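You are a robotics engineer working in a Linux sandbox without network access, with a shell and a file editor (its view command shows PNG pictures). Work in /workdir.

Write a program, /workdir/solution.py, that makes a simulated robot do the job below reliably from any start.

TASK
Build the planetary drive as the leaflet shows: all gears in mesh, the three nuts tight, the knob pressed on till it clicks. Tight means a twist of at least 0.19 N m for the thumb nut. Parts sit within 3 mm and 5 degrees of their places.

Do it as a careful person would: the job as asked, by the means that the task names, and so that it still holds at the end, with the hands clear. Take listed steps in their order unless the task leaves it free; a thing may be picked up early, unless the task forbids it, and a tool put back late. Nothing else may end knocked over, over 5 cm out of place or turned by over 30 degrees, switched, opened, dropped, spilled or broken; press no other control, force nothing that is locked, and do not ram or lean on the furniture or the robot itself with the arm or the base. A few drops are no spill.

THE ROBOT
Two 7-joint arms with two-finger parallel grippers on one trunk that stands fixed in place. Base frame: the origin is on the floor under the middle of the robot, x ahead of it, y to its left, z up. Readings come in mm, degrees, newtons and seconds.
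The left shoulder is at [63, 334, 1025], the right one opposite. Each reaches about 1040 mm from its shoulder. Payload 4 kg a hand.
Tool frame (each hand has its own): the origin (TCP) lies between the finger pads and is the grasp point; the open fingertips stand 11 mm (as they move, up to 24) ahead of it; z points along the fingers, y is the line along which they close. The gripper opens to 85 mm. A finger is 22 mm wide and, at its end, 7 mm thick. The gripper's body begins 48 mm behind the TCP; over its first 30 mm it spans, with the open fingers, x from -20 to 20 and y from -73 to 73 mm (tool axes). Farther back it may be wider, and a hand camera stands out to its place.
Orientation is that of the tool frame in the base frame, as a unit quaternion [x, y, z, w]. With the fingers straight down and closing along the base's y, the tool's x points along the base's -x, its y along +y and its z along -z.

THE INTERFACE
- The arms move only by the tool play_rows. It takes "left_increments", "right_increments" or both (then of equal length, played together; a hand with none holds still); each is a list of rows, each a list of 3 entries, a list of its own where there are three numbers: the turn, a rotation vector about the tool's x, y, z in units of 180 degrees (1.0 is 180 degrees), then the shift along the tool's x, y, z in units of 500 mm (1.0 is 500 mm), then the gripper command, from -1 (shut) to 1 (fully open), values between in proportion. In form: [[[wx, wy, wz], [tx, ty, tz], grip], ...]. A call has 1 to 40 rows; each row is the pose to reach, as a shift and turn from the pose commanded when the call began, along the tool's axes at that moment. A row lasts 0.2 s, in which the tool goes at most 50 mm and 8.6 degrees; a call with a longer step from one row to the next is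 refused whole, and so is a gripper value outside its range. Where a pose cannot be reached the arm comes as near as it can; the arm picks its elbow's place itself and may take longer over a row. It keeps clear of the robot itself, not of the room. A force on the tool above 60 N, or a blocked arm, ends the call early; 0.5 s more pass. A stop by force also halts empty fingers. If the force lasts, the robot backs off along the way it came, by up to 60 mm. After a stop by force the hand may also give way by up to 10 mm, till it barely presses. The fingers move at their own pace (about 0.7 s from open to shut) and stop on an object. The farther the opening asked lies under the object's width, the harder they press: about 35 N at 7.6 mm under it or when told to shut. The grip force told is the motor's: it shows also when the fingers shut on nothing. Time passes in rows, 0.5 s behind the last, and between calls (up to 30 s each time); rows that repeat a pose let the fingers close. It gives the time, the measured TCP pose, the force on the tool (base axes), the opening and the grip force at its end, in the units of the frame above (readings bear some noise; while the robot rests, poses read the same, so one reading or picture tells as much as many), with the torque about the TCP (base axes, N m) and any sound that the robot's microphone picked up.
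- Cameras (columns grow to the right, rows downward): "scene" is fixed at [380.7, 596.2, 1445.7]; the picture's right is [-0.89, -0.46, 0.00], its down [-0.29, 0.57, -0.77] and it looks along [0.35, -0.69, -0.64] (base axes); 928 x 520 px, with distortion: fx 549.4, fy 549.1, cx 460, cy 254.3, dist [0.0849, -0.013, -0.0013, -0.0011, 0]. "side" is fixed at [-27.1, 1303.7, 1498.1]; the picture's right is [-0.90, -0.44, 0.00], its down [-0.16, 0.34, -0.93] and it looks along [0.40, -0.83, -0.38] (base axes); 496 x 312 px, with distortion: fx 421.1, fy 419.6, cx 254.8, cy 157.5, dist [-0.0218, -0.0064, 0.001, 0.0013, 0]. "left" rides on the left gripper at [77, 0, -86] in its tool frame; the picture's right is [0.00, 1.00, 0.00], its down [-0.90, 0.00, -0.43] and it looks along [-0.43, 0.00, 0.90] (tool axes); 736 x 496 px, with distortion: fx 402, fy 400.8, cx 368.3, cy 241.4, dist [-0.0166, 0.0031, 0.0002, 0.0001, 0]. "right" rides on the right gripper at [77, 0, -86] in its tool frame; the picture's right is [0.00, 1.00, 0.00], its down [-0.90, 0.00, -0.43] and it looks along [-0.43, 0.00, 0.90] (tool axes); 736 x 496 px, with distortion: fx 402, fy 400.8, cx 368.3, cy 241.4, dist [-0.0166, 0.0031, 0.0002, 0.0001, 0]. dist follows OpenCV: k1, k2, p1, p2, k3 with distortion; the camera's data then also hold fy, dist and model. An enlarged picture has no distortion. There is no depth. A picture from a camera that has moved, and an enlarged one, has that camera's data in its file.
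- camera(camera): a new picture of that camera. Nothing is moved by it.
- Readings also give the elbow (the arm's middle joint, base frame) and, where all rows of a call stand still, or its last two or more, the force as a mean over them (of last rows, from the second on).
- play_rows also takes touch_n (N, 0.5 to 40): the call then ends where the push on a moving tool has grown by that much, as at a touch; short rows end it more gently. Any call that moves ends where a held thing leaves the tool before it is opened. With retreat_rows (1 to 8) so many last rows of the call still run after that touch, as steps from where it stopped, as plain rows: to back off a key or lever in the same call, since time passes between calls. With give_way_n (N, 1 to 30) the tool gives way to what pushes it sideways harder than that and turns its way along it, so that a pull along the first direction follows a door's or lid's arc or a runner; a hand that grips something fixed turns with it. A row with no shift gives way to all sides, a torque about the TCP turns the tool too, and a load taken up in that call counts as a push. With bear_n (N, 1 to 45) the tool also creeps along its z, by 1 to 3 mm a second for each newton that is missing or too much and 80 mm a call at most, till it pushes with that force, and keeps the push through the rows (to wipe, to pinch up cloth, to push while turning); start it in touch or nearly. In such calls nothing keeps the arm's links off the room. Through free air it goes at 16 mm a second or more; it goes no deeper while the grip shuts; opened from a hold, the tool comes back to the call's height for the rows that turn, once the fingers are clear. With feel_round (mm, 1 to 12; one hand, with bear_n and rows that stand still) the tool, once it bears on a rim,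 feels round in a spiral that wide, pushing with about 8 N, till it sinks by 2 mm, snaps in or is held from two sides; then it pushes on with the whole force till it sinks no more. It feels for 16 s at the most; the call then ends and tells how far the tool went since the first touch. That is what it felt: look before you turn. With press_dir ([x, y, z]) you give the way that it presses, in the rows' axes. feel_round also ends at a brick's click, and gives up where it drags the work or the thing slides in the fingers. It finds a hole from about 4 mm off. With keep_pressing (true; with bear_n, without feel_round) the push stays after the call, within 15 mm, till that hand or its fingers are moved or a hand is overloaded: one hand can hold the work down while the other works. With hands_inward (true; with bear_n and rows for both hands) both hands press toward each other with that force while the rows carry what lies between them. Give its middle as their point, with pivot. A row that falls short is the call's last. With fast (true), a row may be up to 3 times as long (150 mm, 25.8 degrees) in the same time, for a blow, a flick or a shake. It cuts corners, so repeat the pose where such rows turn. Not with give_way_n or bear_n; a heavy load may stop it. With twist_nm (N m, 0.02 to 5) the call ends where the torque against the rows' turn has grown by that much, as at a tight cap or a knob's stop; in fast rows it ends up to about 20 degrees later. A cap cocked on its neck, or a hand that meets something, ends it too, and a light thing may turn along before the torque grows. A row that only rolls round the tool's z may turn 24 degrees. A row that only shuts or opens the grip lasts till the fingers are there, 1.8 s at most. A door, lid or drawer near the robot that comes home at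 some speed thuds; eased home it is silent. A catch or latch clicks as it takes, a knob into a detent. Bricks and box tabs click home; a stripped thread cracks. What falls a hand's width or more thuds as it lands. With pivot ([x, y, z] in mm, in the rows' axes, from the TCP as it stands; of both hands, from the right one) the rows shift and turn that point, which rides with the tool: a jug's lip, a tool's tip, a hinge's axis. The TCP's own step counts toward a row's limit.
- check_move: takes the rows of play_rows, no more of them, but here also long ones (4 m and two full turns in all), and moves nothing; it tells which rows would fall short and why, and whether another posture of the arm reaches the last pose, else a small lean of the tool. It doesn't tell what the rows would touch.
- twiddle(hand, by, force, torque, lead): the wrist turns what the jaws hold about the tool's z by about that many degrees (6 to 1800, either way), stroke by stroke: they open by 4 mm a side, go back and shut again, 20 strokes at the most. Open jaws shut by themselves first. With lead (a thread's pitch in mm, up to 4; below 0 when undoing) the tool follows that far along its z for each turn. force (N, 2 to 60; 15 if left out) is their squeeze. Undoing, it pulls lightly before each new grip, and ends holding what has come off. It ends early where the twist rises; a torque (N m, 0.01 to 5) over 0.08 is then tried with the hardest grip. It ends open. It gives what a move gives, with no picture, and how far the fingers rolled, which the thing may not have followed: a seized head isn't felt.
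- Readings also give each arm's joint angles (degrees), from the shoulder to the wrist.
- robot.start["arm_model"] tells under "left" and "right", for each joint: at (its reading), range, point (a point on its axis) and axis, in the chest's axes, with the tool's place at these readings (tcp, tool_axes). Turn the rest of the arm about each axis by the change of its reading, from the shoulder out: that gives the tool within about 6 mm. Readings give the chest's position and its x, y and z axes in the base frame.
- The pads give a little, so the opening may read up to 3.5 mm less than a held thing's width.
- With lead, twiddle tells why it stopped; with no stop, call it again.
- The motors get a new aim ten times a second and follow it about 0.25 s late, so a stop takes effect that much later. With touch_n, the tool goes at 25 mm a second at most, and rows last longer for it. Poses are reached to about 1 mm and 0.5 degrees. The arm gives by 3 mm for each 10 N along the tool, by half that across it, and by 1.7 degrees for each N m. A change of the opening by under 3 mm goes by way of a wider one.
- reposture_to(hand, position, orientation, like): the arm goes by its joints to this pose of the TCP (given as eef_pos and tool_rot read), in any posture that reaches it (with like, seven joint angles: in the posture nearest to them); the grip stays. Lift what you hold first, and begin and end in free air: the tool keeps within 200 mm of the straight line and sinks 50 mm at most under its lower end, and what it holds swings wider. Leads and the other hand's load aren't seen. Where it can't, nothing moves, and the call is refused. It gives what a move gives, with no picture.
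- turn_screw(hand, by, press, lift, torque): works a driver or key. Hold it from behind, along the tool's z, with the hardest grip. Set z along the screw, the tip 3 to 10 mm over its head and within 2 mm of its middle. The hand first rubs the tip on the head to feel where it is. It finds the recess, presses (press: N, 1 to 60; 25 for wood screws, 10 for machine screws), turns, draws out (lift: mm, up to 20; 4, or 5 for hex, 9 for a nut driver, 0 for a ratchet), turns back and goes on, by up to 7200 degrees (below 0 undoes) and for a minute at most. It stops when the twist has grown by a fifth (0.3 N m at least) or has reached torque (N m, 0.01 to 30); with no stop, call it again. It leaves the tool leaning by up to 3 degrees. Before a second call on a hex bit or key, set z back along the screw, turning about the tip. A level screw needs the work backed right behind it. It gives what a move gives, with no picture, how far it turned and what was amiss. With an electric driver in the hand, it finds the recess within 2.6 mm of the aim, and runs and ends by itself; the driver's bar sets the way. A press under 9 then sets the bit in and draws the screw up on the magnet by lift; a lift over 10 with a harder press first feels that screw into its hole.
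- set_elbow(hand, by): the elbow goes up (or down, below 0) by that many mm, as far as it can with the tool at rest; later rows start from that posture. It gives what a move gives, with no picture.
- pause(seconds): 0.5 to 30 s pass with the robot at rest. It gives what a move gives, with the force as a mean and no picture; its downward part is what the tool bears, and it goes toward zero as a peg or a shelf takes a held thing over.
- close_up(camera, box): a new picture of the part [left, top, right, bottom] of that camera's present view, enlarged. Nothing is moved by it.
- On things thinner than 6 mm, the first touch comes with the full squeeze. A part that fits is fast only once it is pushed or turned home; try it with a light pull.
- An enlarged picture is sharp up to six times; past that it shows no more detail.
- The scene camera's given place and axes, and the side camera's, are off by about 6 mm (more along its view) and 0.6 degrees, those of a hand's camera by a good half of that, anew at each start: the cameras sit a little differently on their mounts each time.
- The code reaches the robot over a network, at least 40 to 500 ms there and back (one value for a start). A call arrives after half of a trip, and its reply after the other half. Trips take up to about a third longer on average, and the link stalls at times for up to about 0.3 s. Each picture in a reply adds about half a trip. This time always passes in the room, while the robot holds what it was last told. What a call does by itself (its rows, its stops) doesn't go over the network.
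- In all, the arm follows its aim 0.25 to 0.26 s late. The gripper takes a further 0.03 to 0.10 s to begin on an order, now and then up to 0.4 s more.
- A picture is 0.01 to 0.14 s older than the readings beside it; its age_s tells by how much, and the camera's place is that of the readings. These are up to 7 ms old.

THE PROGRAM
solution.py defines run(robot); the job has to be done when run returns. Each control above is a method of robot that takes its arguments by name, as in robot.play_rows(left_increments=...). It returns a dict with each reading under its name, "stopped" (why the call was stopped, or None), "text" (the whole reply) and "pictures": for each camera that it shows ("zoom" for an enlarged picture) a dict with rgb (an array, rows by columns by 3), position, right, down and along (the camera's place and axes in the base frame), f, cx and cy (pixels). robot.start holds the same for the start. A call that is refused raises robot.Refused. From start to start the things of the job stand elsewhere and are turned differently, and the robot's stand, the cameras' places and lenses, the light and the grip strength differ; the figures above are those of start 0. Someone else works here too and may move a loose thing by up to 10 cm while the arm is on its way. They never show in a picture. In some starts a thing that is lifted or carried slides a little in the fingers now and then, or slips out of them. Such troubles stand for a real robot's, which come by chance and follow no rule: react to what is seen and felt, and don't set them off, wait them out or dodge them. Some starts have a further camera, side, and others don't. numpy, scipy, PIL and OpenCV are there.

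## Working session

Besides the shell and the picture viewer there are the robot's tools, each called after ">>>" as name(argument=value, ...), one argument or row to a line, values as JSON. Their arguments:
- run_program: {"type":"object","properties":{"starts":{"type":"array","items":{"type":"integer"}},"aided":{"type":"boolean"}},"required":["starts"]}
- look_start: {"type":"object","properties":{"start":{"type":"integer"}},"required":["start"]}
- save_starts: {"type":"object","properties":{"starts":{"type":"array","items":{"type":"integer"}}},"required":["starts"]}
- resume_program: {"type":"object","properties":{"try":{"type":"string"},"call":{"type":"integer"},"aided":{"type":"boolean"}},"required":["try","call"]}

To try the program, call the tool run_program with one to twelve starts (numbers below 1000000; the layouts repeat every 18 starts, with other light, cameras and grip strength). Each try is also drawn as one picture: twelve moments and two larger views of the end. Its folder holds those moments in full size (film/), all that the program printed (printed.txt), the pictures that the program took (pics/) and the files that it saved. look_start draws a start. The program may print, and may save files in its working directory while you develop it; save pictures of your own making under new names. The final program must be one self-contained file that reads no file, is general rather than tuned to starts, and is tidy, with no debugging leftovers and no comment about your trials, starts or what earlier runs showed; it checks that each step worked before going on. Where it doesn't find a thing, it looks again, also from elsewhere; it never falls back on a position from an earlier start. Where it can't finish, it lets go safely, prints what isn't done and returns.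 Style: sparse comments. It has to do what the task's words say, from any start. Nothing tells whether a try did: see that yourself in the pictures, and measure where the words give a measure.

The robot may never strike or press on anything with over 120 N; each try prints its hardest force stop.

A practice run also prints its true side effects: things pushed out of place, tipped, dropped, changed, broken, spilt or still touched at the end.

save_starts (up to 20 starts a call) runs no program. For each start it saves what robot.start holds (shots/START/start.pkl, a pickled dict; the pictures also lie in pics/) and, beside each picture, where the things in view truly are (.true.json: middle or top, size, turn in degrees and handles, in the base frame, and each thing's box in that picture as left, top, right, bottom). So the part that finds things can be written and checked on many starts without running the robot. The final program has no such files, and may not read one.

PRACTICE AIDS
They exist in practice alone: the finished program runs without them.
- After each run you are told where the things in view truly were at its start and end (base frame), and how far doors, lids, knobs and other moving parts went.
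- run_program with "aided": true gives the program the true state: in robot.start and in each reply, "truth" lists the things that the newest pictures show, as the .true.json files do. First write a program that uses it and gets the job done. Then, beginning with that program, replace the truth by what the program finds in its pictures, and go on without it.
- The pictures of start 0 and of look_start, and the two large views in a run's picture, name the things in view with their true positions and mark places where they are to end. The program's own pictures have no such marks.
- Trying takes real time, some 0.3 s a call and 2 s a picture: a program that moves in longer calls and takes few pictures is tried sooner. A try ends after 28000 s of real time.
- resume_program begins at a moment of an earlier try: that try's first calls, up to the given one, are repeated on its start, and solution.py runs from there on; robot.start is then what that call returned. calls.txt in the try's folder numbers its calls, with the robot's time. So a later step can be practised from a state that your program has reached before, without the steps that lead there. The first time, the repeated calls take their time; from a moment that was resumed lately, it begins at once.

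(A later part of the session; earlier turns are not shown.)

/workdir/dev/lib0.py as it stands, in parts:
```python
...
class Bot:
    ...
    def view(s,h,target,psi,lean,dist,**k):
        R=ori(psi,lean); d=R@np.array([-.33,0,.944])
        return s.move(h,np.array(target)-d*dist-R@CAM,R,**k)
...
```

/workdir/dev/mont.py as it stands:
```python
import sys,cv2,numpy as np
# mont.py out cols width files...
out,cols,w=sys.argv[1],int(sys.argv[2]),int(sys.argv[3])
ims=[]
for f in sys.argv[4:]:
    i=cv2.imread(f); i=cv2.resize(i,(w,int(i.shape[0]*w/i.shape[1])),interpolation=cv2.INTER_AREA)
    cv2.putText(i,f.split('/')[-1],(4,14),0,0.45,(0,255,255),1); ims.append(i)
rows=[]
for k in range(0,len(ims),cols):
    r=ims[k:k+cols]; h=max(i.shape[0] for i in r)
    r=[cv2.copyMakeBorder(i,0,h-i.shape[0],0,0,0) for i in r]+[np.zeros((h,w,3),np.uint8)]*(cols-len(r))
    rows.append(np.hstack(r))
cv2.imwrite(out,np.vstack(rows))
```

>>> run_program(
  starts=[0],
  aided=true,
)

```text
start 0: the program ran to its end; ended at 146 s after 59 calls; force stops 0; side effects: none; picture: runs/004_start0/film.png
truly, at the start (base frame, mm): drive base middle [721.0, -102.0, 783.0], turned -83.0 degrees; brass bush middle [656.0, -514.0, 746.0], turned -176.0 degrees; planet gear middle [600.0, 239.0, 755.0], turned 155.0 degrees; brass bush middle [566.0, -261.0, 748.0], turned 59.0 degrees; planet gear middle [578.0, -40.0, 747.0], turned -94.0 degrees; brass bush middle [535.0, -207.0, 748.0], turned -119.0 degrees; planet gear middle [880.0, 164.0, 747.0], turned 167.0 degrees; sun gear middle [528.0, -470.0, 762.0], turned -45.0 degrees; ring gear middle [723.0, 95.0, 755.0], turned -86.0 degrees; gear cover middle [759.0, -443.0, 756.0], turned -73.0 degrees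; thumb nut middle [696.0, -319.0, 755.0], turned -129.0 degrees; thumb nut middle [566.0, -149.0, 747.0], turned -112.0 degrees; thumb nut middle [561.0, -304.0, 747.0], turned -90.0 degrees; hand knob middle [583.0, 144.0, 758.0], turned 143.0 degrees; sun gear board middle [706.0, -369.0, 744.0], turned -90.0 degrees; ring gear board middle [692.0, 140.0, 744.0], turned -86.0 degrees
truly, at the end (base frame, mm): drive base middle [721.0, -102.0, 783.0], turned -83.0 degrees; planet gear middle [600.0, 239.0, 755.0], turned 155.0 degrees; brass bush middle [566.0, -261.0, 748.0], turned 59.0 degrees; planet gear middle [578.0, -40.0, 747.0], turned -94.0 degrees; brass bush middle [535.0, -207.0, 748.0], turned -119.0 degrees; planet gear middle [880.0, 164.0, 747.0], turned 167.0 degrees; sun gear middle [528.0, -470.0, 762.0], turned -45.0 degrees; ring gear middle [723.0, 95.0, 755.0], turned -86.0 degrees; gear cover middle [759.0, -443.0, 756.0], turned -73.0 degrees; thumb nut middle [696.0, -319.0, 755.0], turned -129.0 degrees; thumb nut middle [566.0, -149.0, 747.0], turned -112.0 degrees; thumb nut middle [561.0, -304.0, 747.0], turned -90.0 degrees; hand knob middle [583.0, 144.0, 758.0], turned 143.0 degrees; leaflet middle [941.0, -110.0, 873.0], turned -90.0 degrees; ring gear board middle [692.0, 140.0, 744.0], turned -86.0 degrees; sun gear board middle [706.0, -369.0, 744.0], turned -90.0 degrees
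32 -0.03]
post [-19.  37. -34. 115.  62.  15. -43.] [ 0. -0.  1. -0. -2. -0.  2.] [0.2 0.8 0.3] [-0.01  0.01 -0.18] 11.9  []
[0.2 0.5 0.1] [-0.12  0.03 -0.21]
post [ -5.  47. -27.  80.  23.  58.  33.] [ 0. -0.  0.  0. -0. -0.  0.] [-0.2 -0.   0. ] [-0.06 -0.1  -0.16] 5.1  []
[-0.1  0.1  0.3] [-0.02 -0.26 -0.1 ]
post [ -40.   53.  -25.  131. -127.   38. -165.] [-0.  0. -0. -0.  0. -0.  0.] [0.  0.1 0.4] [ 0.06 -0.06 -0.17] 11.1  []
[-0.1  0.1  0.4] [ 0.16 -0.1  -0.13]
post [ -5.  37. -34. 114.  71.  21. -64.] [ 2. -1.  3.  0. -3. -2.  2.] [ 0.3 -0.  -0.1] [-0.16  0.06  0.03] 10.9  []
[ 0.2  0.1 -0.3] [-0.16  0.06  0.03]
post [  5.  48. -27.  78.  23.  60.  24.] [-1.  0. -1. -0.  1.  0. -1.] [ 0.   0.1 -0.4] [-0.1   0.06 -0.  ] 5.4  []
[ 0.   0.1 -0.4] [-0.1   0.06 -0.  ]
post [ -23.   53.  -25.  138. -150.   49. -154.] [-0.  0. -0.  0. -0. -0.  0.] [-0.2  0.3 -0.2] [ 0.16  0.07 -0.01] 10.0  []
[-0.2  0.2 -0.3] [ 0.16  0.07 -0.01]
post [-39.  22. -53.  98.  18.  70.  11.] [ 2. -1.  4. -0. -2. -0.  2.] [-0.2 -0.5  0.2] [-0.05  0.25  0.2 ] 10.5  []
post [ 24.  38.  30.  75. -29.  73.  99.] [ 1.  0.  1. -0. -1.  1.  0.] [-0.4  0.  -0.2] [-0.1   0.15  0.09] 4.9  []
post [ 32.  48.  26.  65. -24.  56.  15.] [-0.  0. -0. -0.  1.  0. -0.] [0.2 0.3 0. ] [-0.34 -0.    0.18] 5.2  []
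lin [-14.   3. -17. -10.   3.  10.  50.] [-0. -0. -1.  1.  1. -1. -0.] [-0.2 -0.7  0.3] [ 0.16 -0.18 -0.07] 2.3 []
lin [  24.    4.   34.    0.   -3.    1. -105.] [ 0. -0. -0.  1.  0. -0.  0.] [ 0.1 -0.7  0.7] [ 0.02 -0.23  0.1 ] 3.7 []
lin [-11.  -7. -18.   9.   2. -11.  54.] [-0. -0. -1. -0.  1. -0. -1.] [-0.2  0.7 -0.1] [-0.22  0.02  0.19] 2.3 []
lin [-11. -19.  -4.  41.  -2. -22.  20.] [ 0.  0.  1. -0. -0.  0.  1.] [ 1.4 -0.5 -1.3] [-0.08 -0.07  0.09] 1.8 []
lin [-4.  6. -5.  3. -5. -9.  5.] [-0.  0. -0. -0.  1.  0. -1.] [ 0.4 -1.3 -0.4] [-0.22  0.15 -0.05] 1.1 []
lin [ 4. -6.  5. -3.  4.  9. -5.] [ 0.  0. -0.  0.  0. -0. -1.] [-0.7  0.6 -0.6] [-0.21  0.02  0.08] 1.1 []
lin [ 10.  19.   4. -41.   2.  22. -19.] [ 1.  1.  1. -1. -1.  1.  0.] [ 0.9  0.9 -2. ] [-0.23  0.13  0.08] 1.8 []
lin [-24.   1.  -1.   6.  -8. -15.  11.] [ 0. -0. -0. -0.  1.  0. -1.] [1.7 2.  2.9] [-0.09 -0.07 -0.14] 2.9 []
lin [ 24.  -1.   0.  -5.   8.  15. -10.] [-0.  1. -0. -1.  0.  0. -0.] [ 3.4 -0.1 -1.2] [-0.08 -0.07  0.09] 2.8 []
[ 3.4  0.  -1.4] [-0.08 -0.07  0.09] [336.5, -177.6, 1304.3]
[ 3.4  0.  -1.4] [-0.08 -0.07  0.09] [336.5, -177.6, 1304.3]
[ 3.4  0.  -1.3] [-0.08 -0.07  0.09] [336.5, -177.6, 1304.3]
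```

```bash
cd /workdir; head -c 4200 runs/004*/printed.txt
```

```text
[[-1.  0.  0.]
 [-0. -1. -0.]
 [ 0. -0.  1.]] [[-1.  0.  0.]
 [-0. -1. -0.]
 [ 0. -0.  1.]] [[  60.  330.  896.]
 [  60.  335. 1025.]
 [  60.  342. 1235.]
 [  60.  335. 1446.]
 [  60.  329. 1654.]
 [  60.  329. 1760.]
 [  60.  329. 1927.]] [[  60. -330.  896.]
 [  60. -335. 1025.]
 [  60. -342. 1235.]
 [  60. -335. 1446.]
 [  60. -329. 1654.]
 [  60. -329. 1760.]
 [  60. -329. 1927.]]
post [ 22.  44.   0.  62.  13.  90. 128.] [-0.  0. -1. -0.  0.  0. -0.] [ 0.5  0.6 -0.2] [-0.1   0.04  0.25] 2.2  []
3.0 85.2
4.5 29.5
6.1 0.0
post [22. 44.  0. 62. 13. 90. 38.] [ 0. -0.  0.  0. -0. -0.  0.] [ 0.   0.1 -0.1] [-0.04 -0.06 -0.16] 5.6  []
13.3 85.0
14.9 30.0
16.4 0.3
post [  4.  49. -27.  84.  41.  30. -30.] [ 1. -0.  1. -0. -2. -0.  2.] [ 0.4  0.2 -0.2] [ 0.16  0.2  -0.28] 4.4  []
[-0.  -0.3 -0. ] [ 0.15  0.09 -0.27]
post [ 16.  71. -21.  24.  20.  86.  36.] [-0. -0. -2.  1.  2. -0. -1.] [-0.1 -0.7 -0.6] [-0.06 -0.1   0.25] 4.6  []
[ 0.  -0.5 -0.4] [-0.06 -0.1   0.25]
post [ -13.   55.  -25.  111. -146.   30. -170.] [-1.  0. -1.  0. -1.  0.  2.] [-0.2 -0.3 -0. ] [ 0.02 -0.32 -0.03] 11.6  []
[-0.1 -0.4 -0. ] [ 0.02 -0.32 -0.03]
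post [-19.  37. -34. 115.  62.  15. -43.] [ 0. -0.  1. -0. -2. -0.  2.] [0.2 0.8 0.3] [-0.01  0.01 -0.18] 11.9  []
[0.2 0.5 0.1] [-0.12  0.03 -0.21]
post [ -5.  47. -27.  80.  23.  58.  33.] [ 0. -0.  0.  0. -0. -0.  0.] [-0.2 -0.   0. ] [-0.06 -0.1  -0.16] 5.1  []
[-0.1  0.1  0.3] [-0.02 -0.26 -0.1 ]
post [ -40.   53.  -25.  131. -127.   38. -165.] [-0.  0. -0. -0.  0. -0.  0.] [0.  0.1 0.4] [ 0.06 -0.06 -0.17] 11.1  []
[-0.1  0.1  0.4] [ 0.16 -0.1  -0.13]
post [ -5.  37. -34. 114.  71.  21. -64.] [ 2. -1.  3.  0. -3. -2.  2.] [ 0.3 -0.  -0.1] [-0.16  0.06  0.03] 10.9  []
[ 0.2  0.1 -0.3] [-0.16  0.06  0.03]
post [  5.  48. -27.  78.  23.  60.  24.] [-1.  0. -1. -0.  1.  0. -1.] [ 0.   0.1 -0.4] [-0.1   0.06 -0.  ] 5.4  []
[ 0.   0.1 -0.4] [-0.1   0.06 -0.  ]
post [ -23.   53.  -25.  138. -150.   49. -154.] [-0.  0. -0.  0. -0. -0.  0.] [-0.2  0.3 -0.2] [ 0.16  0.07 -0.01] 10.0  []
[-0.2  0.2 -0.3] [ 0.16  0.07 -0.01]
post [-39.  22. -53.  98.  18.  70.  11.] [ 2. -1.  4. -0. -2. -0.  2.] [-0.2 -0.5  0.2] [-0.05  0.25  0.2 ] 10.5  []
post [ 24.  38.  30.  75. -29.  73.  99.] [ 1.  0.  1. -0. -1.  1.  0.] [-0.4  0.  -0.2] [-0.1   0.15  0.09] 4.9  []
post [ 32.  48.  26.  65. -24.  56.  15.] [-0.  0. -0. -0.  1.  0. -0.] [0.2 0.3 0. ] [-0.34 -0.    0.18] 5.2  []
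lin [-14.   3. -17. -10.   3.  10.  50.] [-0. -0. -1.  1.  1. -1. -0.] [-0.2 -0.7  0.3] [ 0.16 -0.18 -0.07] 2.3 []
lin [  24.    4.   34.    0.   -3.    1. -105.] [ 0. -0. -0.  1.  0. -0.  0.] [ 0.1 -0.7  0.7] [ 0.02 -0.23  0.1 ] 3.7 []
lin [-11.  -7. -18.   9.   2. -11.  54.] [-0. -0. -1. -0.  1. -0. -1.] [-0.2  0.7 -0.1] [-0.22  0.02  0.19] 2.3 []
lin [-11. -19.  -4.  41.  -2. -22.  20.] [ 0.  0.  1. -0. -0.  0.  1.] [ 1.4 -0.5 -1.3] [-0.08 -0.07  0.09] 1.8 []
lin [-4.  6. -5.  3. -5. -9.  5.] [-0.  0. -0. -0.  1.  0. -1.] [ 0.4 -1.3 -0.4] [-0.22  0.15 -0.05] 1.1 []
lin [ 4. -6.  5. -3.  4.  9. -5.] [ 0.  0. -0.  0.  0. -0. -1.] [-0.7  0.6 -0.6] [-0.21  0.02  0.08] 1.1 []
lin [ 10.  19.   4. -41.   2.  22. -19.] [ 1.  1.  1. -1. -1.  1.  0.] [ 0.9  0.9 -2. ] [-0.23  0.13  0.08] 1.8 []
lin [-24.   1.  -1.   6.  -8. -15.  11.] [ 0. -0. -0. -0.  1.  0. -1.] [1.7 2.  2.9] [-0.09 -0.07 -0.14] 2.9 []
lin [ 24.  -1.   0.  -5.   8.  15. -10.] [-0.  1. -0. -1.  0.  0. -0.] [ 3.4 -0.1 -1.2] [-0.08 -0.07  0.09] 2.8 []
[ 3.4  0.  -1.4] [-0.08 -0.07  0.09] [336.5, -177.6, 1304.3]
[ 3.4  0.  -1.4] [-0.08 -0.07  0.09] [336.5, -177.6, 1304.3]
[ 3.4  0.  -1.3] [-0.08 -0.07  0.09] [336.5, -177.6, 1304.3]
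```

```bash
cd /workdir; cat > dev/an2.py <<'E'
import json,glob,numpy as np,cv2
from scipy.spatial.transform import Rotation as Rot
run='runs/004_start0'
log=json.load(open(run+'/log.json'))
files=[f for f in sorted(glob.glob(run+'/pics/*.png')) if '000_' not in f]
k=0;out=[]
for e in log:
    if e['name'] in('camera','close_up'):
        f=files[k];k+=1
        if k>6: break
        c=json.load(open(f[:-3]+'json'));h='left'
        p=np.array(last[h+'_eef_pos']);R=Rot.from_quat(last[h+'_tool_rot']).as_matrix()
        A=np.array([c['right'],c['down'],c['along']])
        S=3;im=cv2.resize(cv2.imread(f),None,fx=S,fy=S,interpolation=cv2.INTER_CUBIC)
        a,z=np.meshgrid(np.arange(-120,120,.4),np.arange(-220,45,.4))
        ax=R[:,0] if k<=3 else R[:,1]
        X=(p+a[...,None]*ax+z[...,None]*R[:,2]-c['position'])@A.T
        u=(X[...,0]/X[...,2]*c['f']+c['cx'])*S; v=(X[...,1]/X[...,2]*c['f']+c['cy'])*S
        o=cv2.remap(im,u.astype('f4'),v.astype('f4'),1); o=(255*(o/255)**.5).astype('u1')
        for x in range(-120,120,20):
            for zz in range(-220,45,20): cv2.circle(o,(int((x+120)/.4),int((zz+220)/.4)),2 if x and zz else 3,(0,255,255) if x and zz else (0,0,255),-1)
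        out.append(o)
    else: last=e
cv2.imwrite('tmp/a.png',np.vstack([np.hstack(out[:3]),np.hstack(out[3:])]))
E
python3 dev/an2.py;  f=($(ls runs/004_start0/pics/*.png | grep -v 000_)); python3 dev/mont.py tmp/b.png 4 460 ${f[@]:6}
```

```text
(no output)
```

View /workdir/tmp/a.png

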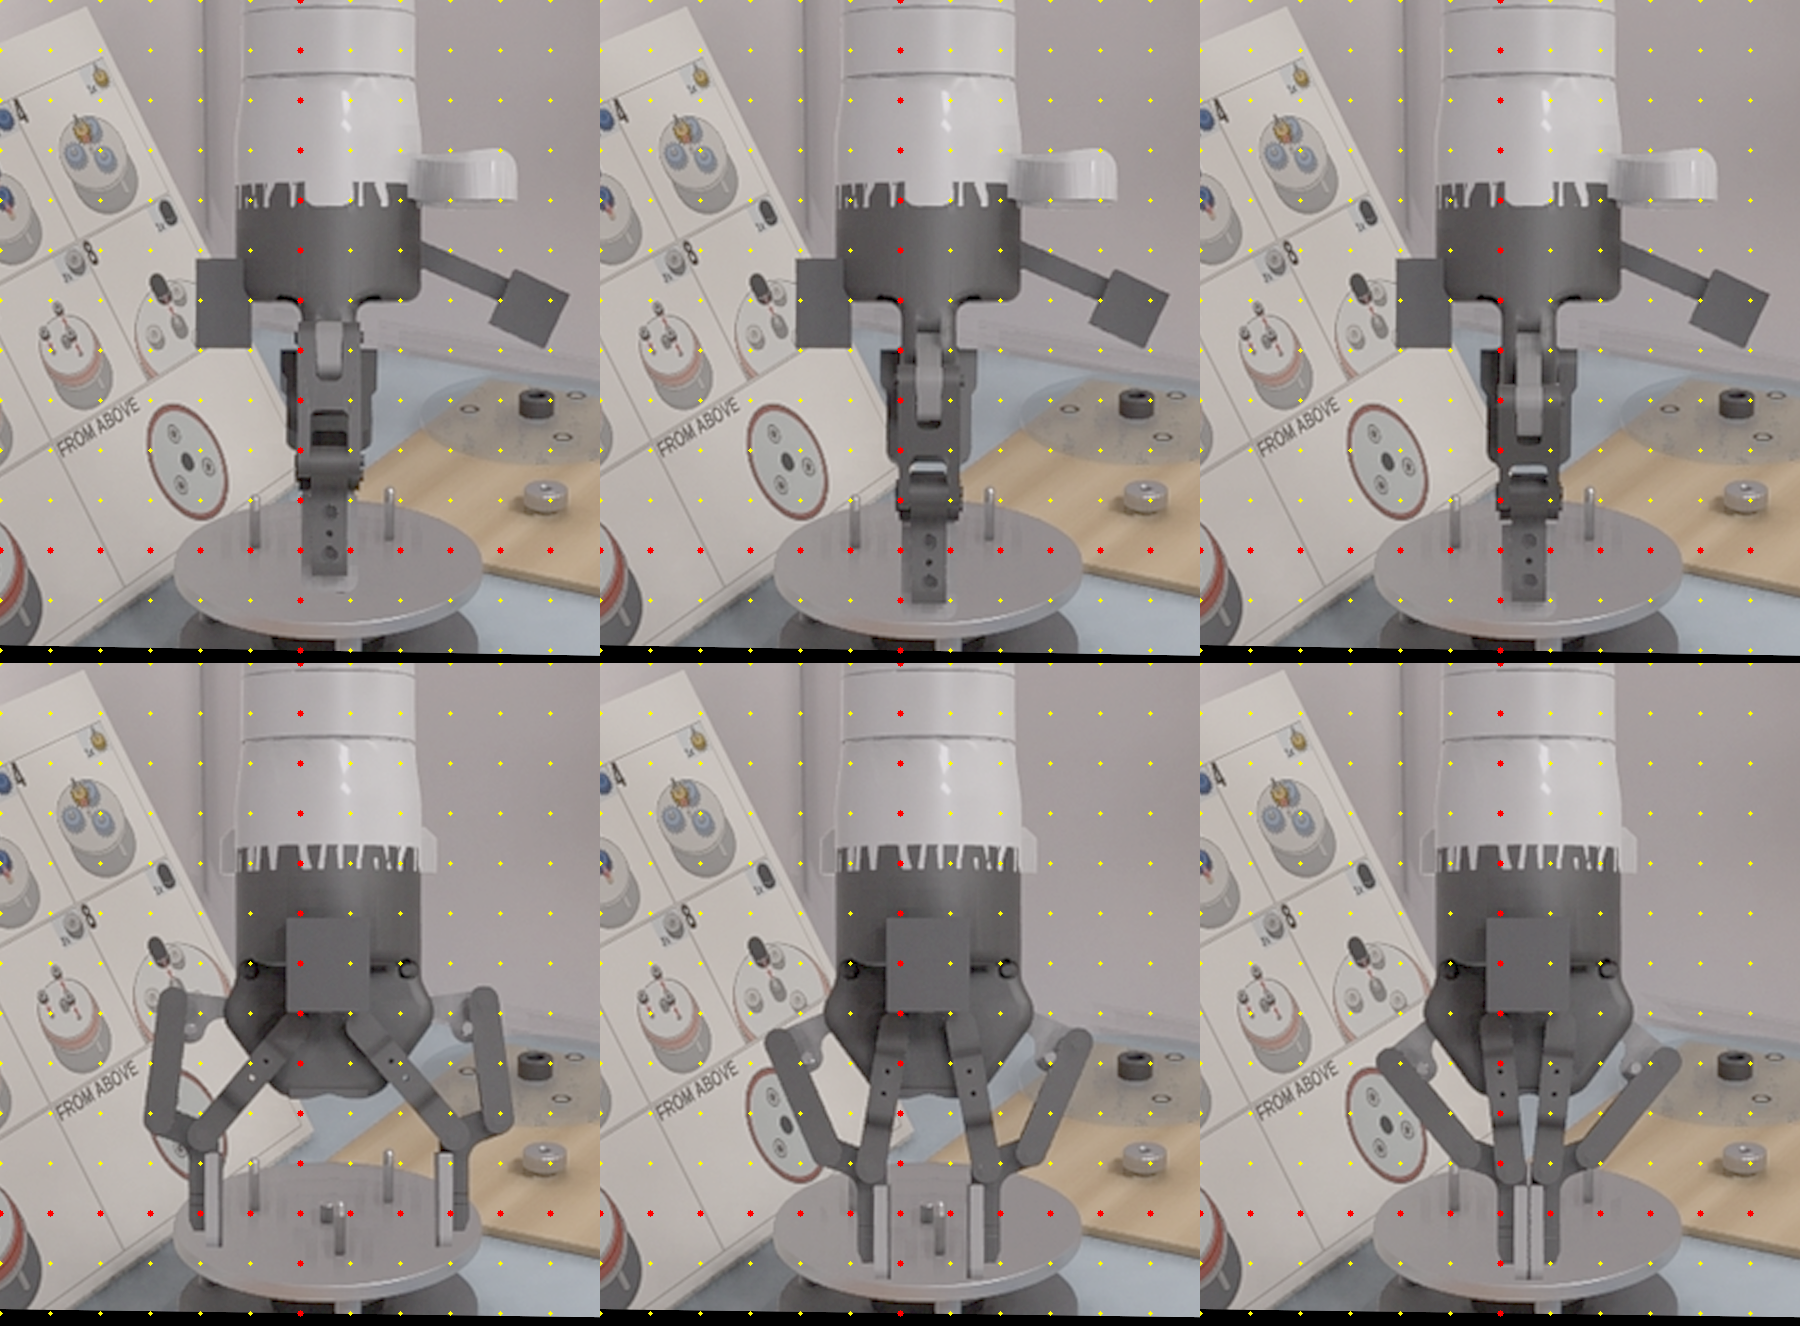

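View /workdir/tmp/b.png

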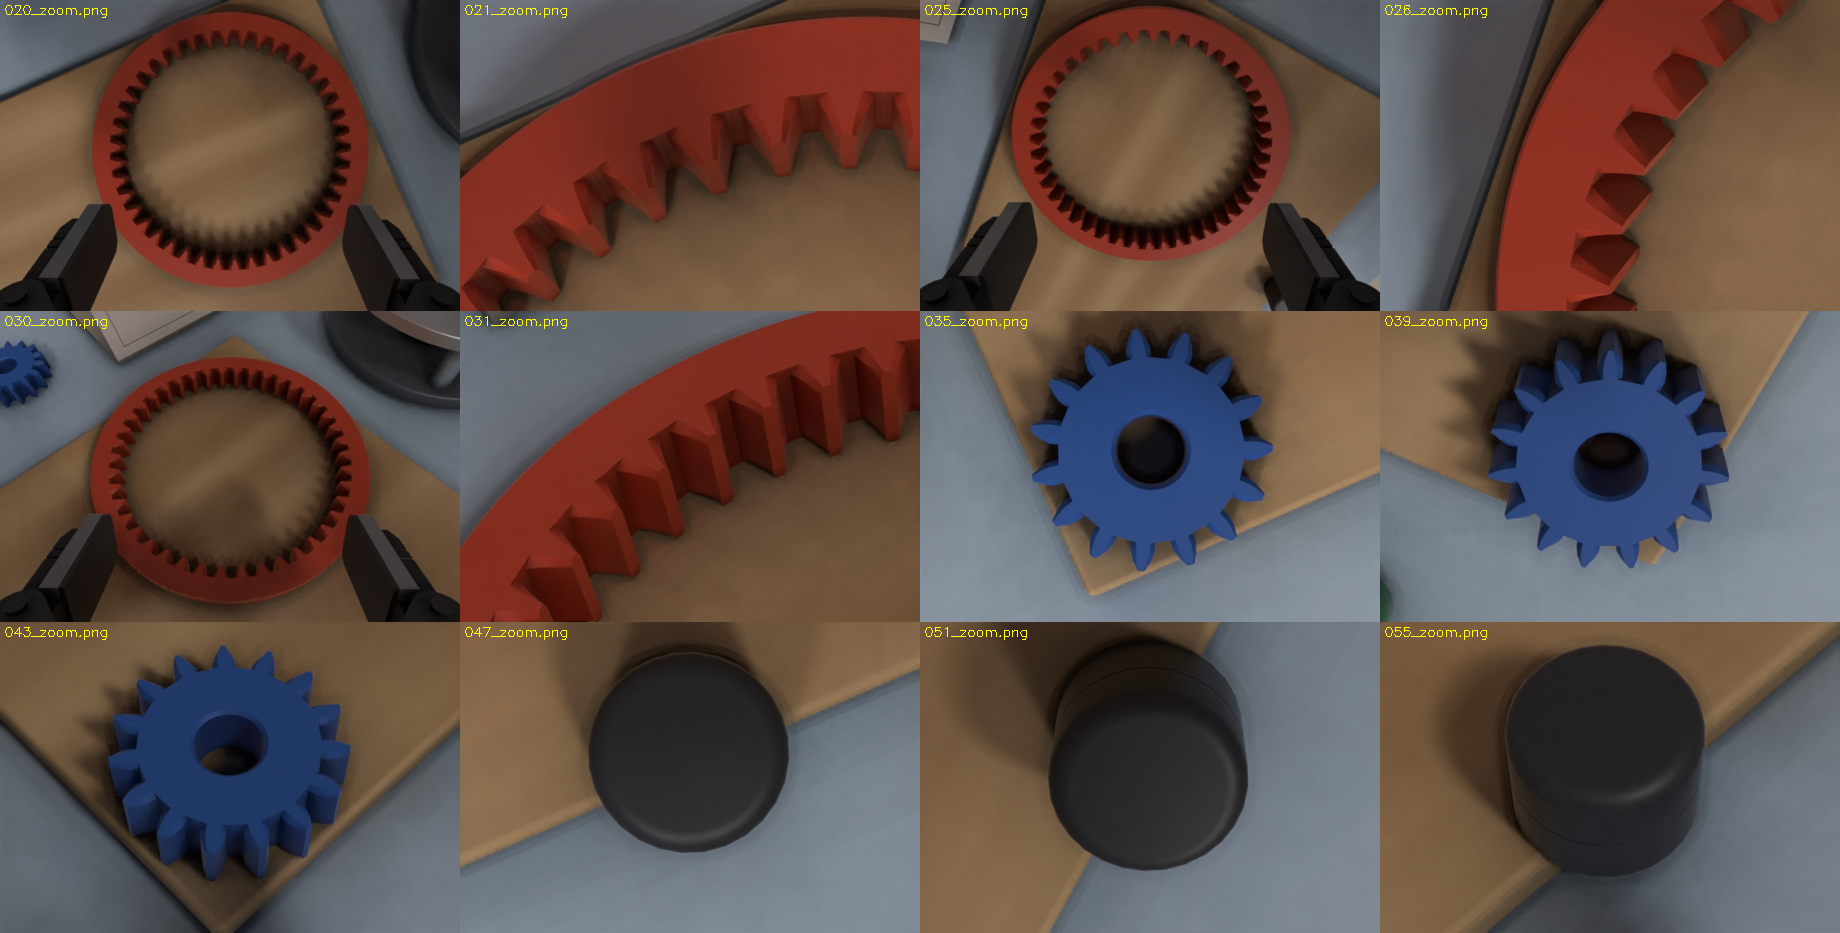

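```bash
cd /workdir; mkdir -p src; cat > src/a_geometry.py <<'E'
"""Builds the planetary drive: bushes, planets, sun, ring, cover, thumb nuts, knob."""
from dataclasses import dataclass, field, replace
from itertools import combinations, product

import cv2
import numpy as np
from scipy.optimize import least_squares
from scipy.spatial.transform import Rotation

# Lengths are in mm, angles in degrees, forces in N.
X, Y, Z = np.eye(3)


class Trouble(Exception):
    """A step did not go as planned."""


def norm(v):
    return np.linalg.norm(v, axis=-1)


def unit(v):
    v = np.asarray(v, float)
    return v / np.maximum(norm(v), 1e-9)[..., None]


def turn(rotvec):
    return Rotation.from_rotvec(np.asarray(rotvec, float), degrees=True).as_matrix()


def rotvec(R):
    return Rotation.from_matrix(R).as_rotvec(degrees=True)


def wrap(angle, period=360):
    return (angle + period / 2) % period - period / 2


def heading(v):
    return np.degrees(np.arctan2(v[..., 1], v[..., 0]))


def toward(angle):
    a = np.radians(angle)
    return np.stack([np.cos(a), np.sin(a), np.zeros_like(a)], -1)


def angle_between(a, b):
    return np.degrees(np.arctan2(norm(np.cross(a, b)), np.sum(a * b, -1)))


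def swing(a, b):
    """The shortest turn from direction a to direction b."""
    axis = np.cross(a, b)
    if norm(axis) < 1e-9:
        axis = np.cross(a, X if abs(a[0]) < 0.9 else Y)
    return turn(unit(axis) * angle_between(a, b))


@dataclass(frozen=True, eq=False)
class Pose:
    p: np.ndarray
    R: np.ndarray = field(default_factory=lambda: np.eye(3))

    def __matmul__(self, other):
        return Pose(self.p + self.R @ other.p, self.R @ other.R)

    def __add__(self, shift):
        return Pose(self.p + shift, self.R)

    def inv(self):
        return Pose(-self.R.T @ self.p, self.R.T)

    def world(self, points):
        return np.asarray(points) @ self.R.T + self.p

    def local(self, points):
        return (np.asarray(points) - self.p) @ self.R

    def turned(self, R, about):
        return Pose(about + R @ (self.p - about), R @ self.R)

    def levelled(self, height=0):
        return self.turned(swing(self.axis, Z), self.at(height))

    def at(self, height):
        return self.p + height * self.axis

    @property
    def axis(self):
        return self.R[:, 2]

    @property
    def tilt(self):
        return angle_between(self.axis, Z)

    @property
    def yaw(self):
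        return heading(self.levelled().R[:, 0])


E
cat > src/b_shapes.py <<'E'
# ---------------------------------------------------------------- the parts

@dataclass(frozen=True, eq=False)
class Shape:
    """A turned part; z runs up its axis from its foot."""
    name: str
    solids: tuple             # (bore radius, outer radius, bottom, top)
    rims: tuple               # circular edges: (radius, z, fillet)
    walls: tuple = ()         # cylinders seen in outline: (radius, bottom, top)
    teeth: int = 0            # a tooth lies on +x
    flank: tuple = ()         # (radius, half thickness) along a tooth
    trio: "Shape" = None      # repeated at the three studs

    @property
    def radius(self):
        return max(s[1] for s in self.solids)

    @property
    def height(self):
        return max(s[3] for s in self.solids)

    @property
    def period(self):
        return 360 / self.teeth if self.teeth else 120 if self.trio else 0


STUDS = 40.5 * toward(np.array([0., 120, 240]))
STUD_HEIGHT, PLATE_HEIGHT, GEAR_HEIGHT = 30, 57, 15

STUD = Shape("stud", ((0, 3, 0, 30),), ((3, 0, 0), (2, 30, 0)), ((3, 1, 28),))
BASE = Shape("drive base", ((0, 79, -8, 0), (0, 4, 0, 10)), ((79, 0, 0), (4, 0, 0), (3, 10, 0)),
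             ((4, 1, 9),), trio=STUD)
BUSH = Shape("brass bush", ((3.3, 7, 0, 16),),
             ((7, 0.4, 0), (7, 15.6, 0), (4.05, 0, 0), (4.05, 16, 0)), ((7, 1, 15),))
PLANET = Shape("planet gear", ((7.2, 25.2, 0, 15),),
               ((7.2, 0.8, 0), (7.2, 14.2, 0), (8.1, 0, 0), (8.1, 15, 0), (18.75, 0, 0), (18.75, 15, 0)),
               teeth=15, flank=((19.3, 2.2), (21.3, 2.2), (23, 1.7), (25, 0.6)))
SUN = Shape("sun gear", ((0, 20.7, 0, 15), (0, 5.5, 15, 35), (0, 4, 35, 43)),
            ((14.25, 0, 0), (14.25, 15, 0), (5.5, 15, 0), (5.5, 34.6, 0), (4, 42.2, 0)), ((5.5, 17, 34), (4, 36, 42)),
            teeth=12, flank=((14.8, 2.1), (17, 2.2), (18.5, 1.7), (20.5, 0.6)))
RING = Shape("ring gear", ((60.3, 76, 0, 15),), ((76, 0.4, 0), (76, 14.6, 0)),
             teeth=42, flank=((60.6, 1.0), (66.2, 3.1)))
EYE = Shape("eye", (), ((3.75, 4, 0), (6, 4, 0)))
COVER = Shape("gear cover", ((11, 70, 0, 4), (6, 11, 0, 17)),
              ((70, 4, 0), (11, 4, 0), (11, 16.6, 0), (6, 17, 0)), ((11, 5, 16),), trio=EYE)
NUT = Shape("thumb nut", ((3.3, 7.5, 0, 5), (3.3, 12.4, 5, 14)),
            ((7.5, 0, 0), (4.2, 0, 0), (12.4, 5, 0), (12.4, 14, 0), (4.2, 14, 0), (3.3, 13.1, 0)),
            ((7.5, 0.5, 4.5), (12.4, 5.5, 13.5)))
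KNOB = Shape("hand knob", ((4.2, 13, 0, 8), (0, 13, 8, 17), (0, 11, 17, 20)),
             ((13, 0, 0), (4.8, 0, 0), (10, 17, 3)), ((13, 1, 17),))


def inside(shape, points, skin=0.15):
    r, z = np.hypot(points[..., 0], points[..., 1]), points[..., 2]
    hit = np.zeros(r.shape, bool)
    for bore, outer, bottom, top in shape.solids:
        hit |= (r > bore + skin if bore else True) & (r < outer - skin) & (z > bottom + skin) & (z < top - skin)
    if shape.teeth:
        radii, halves = np.transpose(shape.flank)
        off = r * np.radians(abs(wrap(heading(points), shape.period)))
        hit &= (r < radii[0] - 0.7) | (r > radii[-1] + 0.7) | (off < np.interp(r, radii, halves) - skin)
    return hit


def outline(shape, eye):
    """Points and tangents of the edges seen from eye, all in the shape's frame."""
    points, tangents = [], []
    for r, z, fillet in shape.rims:
        out = toward(np.linspace(0, 360, int(20 + 12 * r ** 0.5), endpoint=False))
        rim = r * out + z * Z
        if fillet:
            sight = eye - rim
            normal = unit(sight[:, 2:] * out - np.sum(sight * out, 1)[:, None] * Z) * np.sign(sight[:, 2:])
            keep = normal[:, 2] > 0
            points.append((rim + fillet * normal)[keep])
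            tangents.append(unit(np.cross(sight, normal))[keep])
        else:
            points.append(rim)
            tangents.append(np.cross(Z, out))
    for (r, bottom, top), side in product(shape.walls, (-1, 1)):
        if norm(eye[:2]) > 1.2 * r:
            out = toward(heading(eye) + side * np.degrees(np.arccos(r / norm(eye[:2]))))
            heights = np.linspace(bottom, top, int(1.2 * (top - bottom) * norm(unit(eye)[:2])) + 1)
            points.append(r * out + heights[:, None] * Z)
            tangents.append(np.tile(Z, (len(heights), 1)))
    if shape.teeth:
        radii, halves = np.transpose(shape.flank)
        out = toward(np.arange(shape.teeth) * shape.period)
        across = np.cross(Z, out)
        for r, side, z in product(np.linspace(radii[0] + 0.6, radii[-1] - 0.6, 3), (-1, 1), (1.5, 13.5)):
            low, half, high = np.interp([r - 0.5, r, r + 0.5], radii, halves)
            points.append(r * out + side * half * across + z * Z)
            tangents.append(unit(out + side * (high - low) * across))
    labels = np.concatenate([np.full(len(p), i) for i, p in enumerate(points)])
    points, tangents = np.vstack(points), np.vstack(tangents)
    rays = points[:, None] + unit(eye - points)[:, None] * np.geomspace(0.5, 40, 14)[:, None]
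    seen = ~inside(shape, rays).any(1)
    points, tangents, labels = points[seen], tangents[seen], labels[seen]
    for stud in STUDS if shape.trio else ():
        p, t, l = outline(shape.trio, eye - stud)
        points, tangents, labels = np.vstack([points, p + stud]), np.vstack([tangents, t]), np.r_[labels, l + 100]
    return points, tangents, labels


E
cat > src/c_vision.py <<'E'
# ---------------------------------------------------------------- pictures

class View:
    """A picture with its camera; mount corrects the camera's given place."""

    def __init__(self, picture, mount=Pose(np.zeros(3)), hidden=None):
        self.rgb = np.ascontiguousarray(picture["rgb"], np.uint8)
        axes = np.array([picture[k] for k in ("right", "down", "along")], float).T
        self.given = Pose(np.array(picture["position"], float), Rotation.from_matrix(axes).as_matrix())
        self.pose = self.given @ mount
        self.focal = np.array([picture["f"], picture.get("fy", picture["f"])])
        self.centre = np.array([picture["cx"], picture["cy"]]) - 0.5
        self.dist = np.array(picture.get("dist", np.zeros(5)), float)
        self.size = np.array(self.rgb.shape[1::-1])
        self.hidden = hidden
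        self.layers = {}

    def project(self, points):
        v = self.pose.local(points)
        depth = np.maximum(v[..., 2], 1)
        x, y = np.clip(v[..., 0] / depth, -1.5, 1.5), np.clip(v[..., 1] / depth, -1.5, 1.5)
        k1, k2, p1, p2, k3 = self.dist
        r2 = x * x + y * y
        gain = 1 + r2 * (k1 + r2 * (k2 + r2 * k3))
        bent = [x * gain + 2 * p1 * x * y + p2 * (r2 + 2 * x * x), y * gain + 2 * p2 * x * y + p1 * (r2 + 2 * y * y)]
        return np.stack(bent, -1) * self.focal + self.centre

    def rays(self, pixels):
        flat = (np.reshape(pixels, (-1, 1, 2)) - self.centre) / self.focal
        flat = cv2.undistortPoints(flat, np.eye(3), self.dist)[:, 0]
        return unit(np.c_[flat, np.ones(len(flat))]) @ self.pose.R.T

    def on_level(self, pixels, z):
        rays = self.rays(pixels)
        return self.pose.p + rays * (z - self.pose.p[2]) / np.minimum(rays[:, 2:], -1e-3)

    def scale(self, point):
        return self.focal[0] / max(self.pose.local(point)[2], 1)

    def sees(self, points, border=3):
        pixels = self.project(points)
        seen = ((pixels > border) & (pixels < self.size - 1 - border)).all(-1)
        return seen & ~self.hidden(self.pose.p, points) if self.hidden else seen

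    def layer(self, blur):
        """The smoothed logarithm of the picture, in which edges don't depend on the light."""
        level = int(np.clip(round(2 * np.log2(max(blur, 1))), 0, 6))
        if level not in self.layers:
            smooth = cv2.GaussianBlur(self.rgb.astype(np.float32), (0, 0), 2 ** (level / 2))
            self.layers[level] = np.log(smooth + np.float32(4 + 0.12 * self.rgb.mean()))
        return self.layers[level]


def sample(image, pixels):
    return cv2.remap(image, np.asarray(pixels, np.float32), None, cv2.INTER_LINEAR, borderMode=cv2.BORDER_REPLICATE)


def match_edges(shape, pose, view, reach):
    """For each edge point in sight: its normal, the way to the picture's edge, and that edge's strength."""
    points, tangents, labels = outline(shape, pose.local(view.pose.p))
    points = pose.world(points)
    seen = view.sees(points)
    points, labels = points[seen], labels[seen]
    normals = unit(np.cross(tangents[seen] @ pose.R.T, view.pose.p - points))
    if not len(points):
        return points, normals, np.zeros(0), np.zeros(0), labels
    scale = view.scale(pose.p)
    reach = max(reach, 1.5 / scale)
    step = max(reach / 6, 0.6 / scale)
    ticks = np.arange(-14, 15) * step
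    pixels = view.project(points)
    across = view.project(points + normals) - pixels
    lines = pixels[:, None] + across[:, None] * ticks[:, None]
    along = (across[:, ::-1] * [1, -1])[:, None] * max(0.25, 1.5 / scale)
    image = view.layer(0.7 * step * scale)
    profile = sum(sample(image, lines + k * along) for k in (-1, 0, 1)) / 3
    change = profile[:, 2:] - profile[:, :-2]
    grey = change.mean(2, keepdims=True)
    slope = norm(grey + 2 * (change - grey))
    before, here, after = slope[:, :-2], slope[:, 1:-1], slope[:, 2:]
    relief = np.maximum(here - np.percentile(slope, 35, axis=1)[:, None], 0) * (here >= before) * (here >= after)
    strength = relief ** 2 / (relief ** 2 + 0.04 ** 2)
    best = (np.sqrt(relief * strength) * np.exp(-0.5 * (ticks[2:-2] / reach) ** 2)).argmax(1)
    a, b, c, strength = (v[np.arange(len(best)), best] for v in (before, here, after, strength))
    ways = ticks[2:-2][best] + step * np.clip(0.5 * (c - a) / np.maximum(2 * b - a - c, 1e-6), -0.5, 0.5)
    return points, normals, ways, strength, labels


FREE, UPRIGHT, FLAT = (0, 1, 2, 3, 4, 5), (0, 1, 2, 5), (0, 1, 5)


def fit(shape, pose, views, reaches=(2, 1.2, 0.7, 0.4, 0.25, 0.2), free=FREE):
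    """Moves pose till the shape's edges lie on those of the views. Gives it and the share of edges found."""
    free, score = list(free), 0
    for reach in reaches:
        found = [match_edges(shape, pose, view, reach) for view in views]
        points, normals, ways, strength, _ = (np.concatenate(column) for column in zip(*found))
        if len(points) < 20:
            return pose, 0
        middle = pose.at(shape.height / 2)
        J = np.c_[normals, np.cross(points - middle, normals) / shape.radius][:, free]
        slack = max(0.5 * reach, 0.7 / max(view.scale(middle) for view in views))
        step = np.zeros(6)
        for spread in (3, 1.5, 1):
            weights = strength / (1 + ((ways - J @ step[free]) / (spread * slack)) ** 2)
            step[free] = np.linalg.solve(J.T * weights @ J + 0.05 * np.eye(len(free)), J.T * weights @ ways)
        pose = pose.turned(turn(np.degrees(step[3:] / shape.radius)), middle) + step[:3]
        score = np.mean(strength * np.exp(-0.5 * ((ways - J @ step[free]) / (2 * slack)) ** 2))
    return pose, score


E
cat > dev/common.py <<'E'
import glob,json,pickle,os,sys,time
exec(''.join(open(f).read() for f in sorted(glob.glob('/workdir/src/*.py'))))
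np.set_printoptions(precision=2,suppress=True,linewidth=190)
def loadpic(f):
    c=json.load(open(f[:-3]+'json')); c['rgb']=cv2.imread(f)[...,::-1]; return c
def mnt(x): return Pose(np.array(x[:3],float),turn(x[3:]))
def draw(view,items,w=600,gamma=.6):
    im=(255*(view.rgb[...,::-1]/255)**gamma).astype('u1').copy()
    for shape,pose in items:
        P=pose.world(outline(shape,pose.local(view.pose.p))[0]); P=P[view.sees(P)]
        for u in view.project(P): cv2.circle(im,tuple(int(x*16) for x in u),20,(0,255,0),-1,cv2.LINE_AA,4)
    return cv2.resize(im,(w,int(w*im.shape[0]/im.shape[1])),interpolation=cv2.INTER_AREA)
def sheet(ims,cols,out='/workdir/tmp/a.png'):
    rows=[];w=max(i.shape[1] for i in ims)
    for k in range(0,len(ims),cols):
        r=ims[k:k+cols]; h=max(i.shape[0] for i in r)
        rows.append(np.hstack([cv2.copyMakeBorder(i,0,h-i.shape[0],0,w-i.shape[1],0) for i in r]+[np.zeros((h,w,3),'u1')]*(cols-len(r))))
    cv2.imwrite(out,np.vstack(rows))
def dims(shape,pose,views,reach=.4):
    f=[match_edges(shape,pose,v,reach) for v in views]
    P,N,W,S,L=(np.concatenate(c) for c in zip(*f)); P=pose.local(P); N=N@pose.R; out=[]
    for l in np.unique(L):
        k=L==l; p=P[k].copy()
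        if l>=100: p-=STUDS[norm(p[:,None,:2]-STUDS[:,:2]).argmin(1)]
        J=np.c_[np.sum(unit(p*[1,1,0])*N[k],1),N[k][:,2]]; x=np.zeros(2)
        if shape.teeth and len(shape.rims)+2*len(shape.walls)<=l:
            J[:,0]=np.sum(np.cross(Z,unit(p*[1,1,0]))*N[k],1)*np.sign(wrap(heading(p),shape.period))
        for s in (.5,.3,.15,.1,.1):
            w=S[k]/(1+((W[k]-J@x)/s)**2); x=np.linalg.solve(J.T*w@J+.05*np.eye(2),J.T*w@W[k])
        out.append(f'[{l}: r{norm(p[:,:2]).mean():.1f}{x[0]:+.2f} z{p[:,2].mean():.1f}{x[1]:+.2f} q{w.mean():.1f}]')
    return ' '.join(out)
E
cat > dev/an3.py <<'E'
exec(open('/workdir/dev/common.py').read())
MR=mnt([0.55,0.35,-5.0,-0.13,0.15,0.13]); ML=mnt([0.7,1.75,-4.35,0.08,-0.15,-0.52])
def V(run,ns,M): return [View(loadpic(glob.glob(f'/workdir/runs/{run}_start0/pics/{n:03d}_*.png')[0]),M) for n in ns]
ims=[]
for shape,p,views in [(BASE,[721,-102,797],V('003',[22,26,34,35,21,25,33],MR)),(COVER,[759,-443,748],V('003',[39,41],MR)),(SUN,[528,-470,740],V('003',[45,47],MR)),(BUSH,[566,-261,740],V('003',[51,54],MR)),(NUT,[566,-149,740],V('003',[57,60],MR)),(RING,[723,95,748],V('004',[21,31,20,25,26,30],ML)),(PLANET,[600,239,748],V('004',[35,43,39],ML)),(KNOB,[583,144,748],V('004',[51,55,47],ML))]:
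    t=time.time()
    r=[fit(shape,Pose(np.array(p,float),turn(Z*a)),views,free=UPRIGHT) for a in (np.arange(0,shape.period,4) if shape.period else [0])]
    pose,sc=max(r,key=lambda x:x[1]); t=(time.time()-t)/len(r); p2,s2=fit(shape,pose,views)
    print(shape.name,pose.p,round(pose.yaw,1),round(sc,2),'free',p2.p,round(p2.tilt,2),round(s2,2),round(t,3)); print('   ',dims(shape,pose,views,.6))
    ims+=[draw(v,[(shape,pose)],470) for v in (views[1:3] if shape is BASE else views[:2])]
sheet(ims,4)
E
python3 dev/an3.py
```

```text
drive base [ 720.5  -101.74  798.38] 6.8 0.33 free [ 720.53 -101.72  798.53] 0.27 0.34 0.124
    [0: r79.0-0.04 z0.0-0.21 q0.3] [1: r4.0-0.22 z0.0+0.35 q0.3] [2: r3.0+0.78 z10.0+0.26 q0.2] [3: r4.0+0.02 z5.0+0.00 q0.5] [4: r4.0-0.15 z5.0+0.00 q0.4] [100: r3.0-0.29 z0.0+0.60 q0.3] [101: r2.0-0.05 z30.0-0.74 q0.2] [102: r3.0-0.11 z14.4+0.00 q0.4] [103: r3.0-0.24 z14.3+0.00 q0.3]
gear cover [ 758.92 -442.17  749.83] 17.4 0.76 free [ 758.91 -442.17  749.87] 0.25 0.76 0.034
    [0: r70.0+0.01 z4.0-0.16 q0.3] [1: r11.0-0.18 z4.0+0.56 q0.5] [2: r11.0-0.17 z16.6-1.04 q0.5] [3: r6.0-0.25 z17.0-0.98 q0.4] [4: r11.0-0.43 z10.5+0.00 q0.8] [5: r11.0-0.06 z10.5+0.00 q0.9] [100: r3.8+0.15 z4.0+0.07 q0.5] [101: r6.0+0.01 z4.0+0.10 q0.5]
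sun gear [ 528.16 -469.01  742.41] 15.4 0.45 free [ 528.05 -469.09  741.85] 1.08 0.47 0.027
    [0: r14.2+0.15 z0.0+0.03 q0.6] [1: r14.2+0.22 z15.0-0.25 q0.3] [2: r5.5-0.36 z15.0-0.60 q0.4] [3: r5.5-0.24 z34.6-0.65 q0.4] [4: r4.0-0.30 z42.2+0.10 q0.4] [5: r5.3-0.18 z26.8+0.00 q0.6] [6: r5.3-0.42 z26.8+0.00 q0.8] [7: r12.1-0.36 z12.7-0.03 q0.5] [8: r13.2-0.13 z18.6+0.06 q0.3] [9: r15.5+0.15 z1.5-0.02 q0.6] [10: r15.5+0.28 z13.5+0.11 q0.4] [11: r16.7+0.15 z1.5-0.28 q0.4] [12: r16.9+0.17 z13.5-0.17 q0.4] [13: r17.8+0.18 z1.5-0.19 q0.6] [14: r17.8+0.23 z13.5+0.15 q0.4] [15: r17.8+0.31 z1.5-0.26 q0.4] [16: r19.1+0.11 z13.5-0.36 q0.3] [17: r19.9+0.20 z1.5-0.08 q0.7] [18: r19.9+0.10 z13.5+0.00 q0.3] [19: r19.9+0.32 z1.5-0.20 q0.6] [20: r19.9+0.29 z13.5-0.13 q0.3]
brass bush [ 566.06 -260.54  741.45] -0.0 0.8 free [ 566.08 -260.56  741.45] 0.13 0.8 0.048
    [0: r7.0-0.02 z0.4-0.31 q0.7] [1: r7.0-0.07 z15.6+0.05 q0.7] [3: r4.0-0.10 z16.0+0.13 q0.7] [4: r7.0-0.25 z8.0+0.00 q0.6] [5: r7.0-0.07 z8.0+0.00 q0.5]
thumb nut [ 566.24 -148.46  740.78] 0.0 0.52 free [ 566.88 -148.99  741.08] 3.63 0.57 0.05
    [2: r12.4-0.10 z5.0+0.54 q0.3] [3: r12.4-0.24 z14.0+0.23 q0.4] [4: r4.2-0.21 z14.0+0.37 q0.4] [5: r3.3-0.11 z13.1+0.72 q0.3] [8: r12.4-0.69 z9.5+0.00 q0.4] [9: r12.4-0.16 z9.5+0.00 q0.5]
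ring gear [722.07  95.19 748.01] 8.3 0.37 free [721.84  95.35 747.91] 0.71 0.41 0.103
    [0: r76.0-0.62 z0.4+1.09 q0.4] [1: r76.0-0.40 z14.6+0.51 q0.5] [2: r61.2+0.12 z1.5+0.75 q0.4] [3: r61.2+0.18 z13.5+1.28 q0.2] [4: r61.2+0.10 z1.5+0.78 q0.4] [5: r61.2+0.17 z13.5+1.06 q0.2] [6: r63.4+0.38 z1.5+1.01 q0.3] [7: r63.4+0.15 z13.5+0.70 q0.2] [8: r63.4+0.49 z1.5+1.31 q0.4] [9: r63.4+0.50 z13.5+1.19 q0.4] [10: r65.7+0.73 z1.5+1.04 q0.2] [11: r65.7+0.58 z13.5+0.81 q0.4] [12: r65.7+0.87 z1.5+1.17 q0.3] [13: r65.7+0.86 z13.5+1.28 q0.4]
planet gear [599.8  238.68 749.55] 11.6 0.65 free [599.84 238.68 749.55] 0.18 0.65 0.043
    [0: r7.2+0.05 z0.8+0.17 q0.9] [1: r7.2-0.02 z14.2+0.06 q0.5] [3: r8.1-0.12 z15.0+0.31 q0.4] [4: r18.7+0.08 z0.0+0.01 q0.6] [5: r18.8+0.20 z15.0-0.11 q0.5] [6: r20.0+0.40 z1.5+0.06 q0.5] [7: r20.0+0.33 z13.5+0.30 q0.6] [8: r20.0+0.39 z1.5+0.25 q0.6] [9: r20.0+0.30 z13.5+0.24 q0.7] [10: r22.2+0.23 z1.5-0.08 q0.8] [11: r22.2+0.18 z13.5+0.23 q0.6] [12: r22.2+0.15 z1.5-0.23 q0.9] [13: r22.2+0.16 z13.5+0.20 q0.7] [14: r24.4+0.11 z1.5-0.21 q0.8] [15: r24.4+0.05 z13.5-0.04 q0.7] [16: r24.4+0.08 z1.5-0.30 q0.5] [17: r24.4+0.05 z13.5+0.09 q0.6]
hand knob [582.79 144.56 748.74] 2.9 0.59 free [583.   144.46 748.74] 1.11 0.6 0.067
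    [0: r13.0-0.13 z0.0+0.98 q0.5] [2: r12.9-0.19 z17.6+0.34 q0.6] [3: r13.0-0.22 z9.0+0.00 q0.5] [4: r13.0-0.23 z9.0+0.00 q0.4]
```

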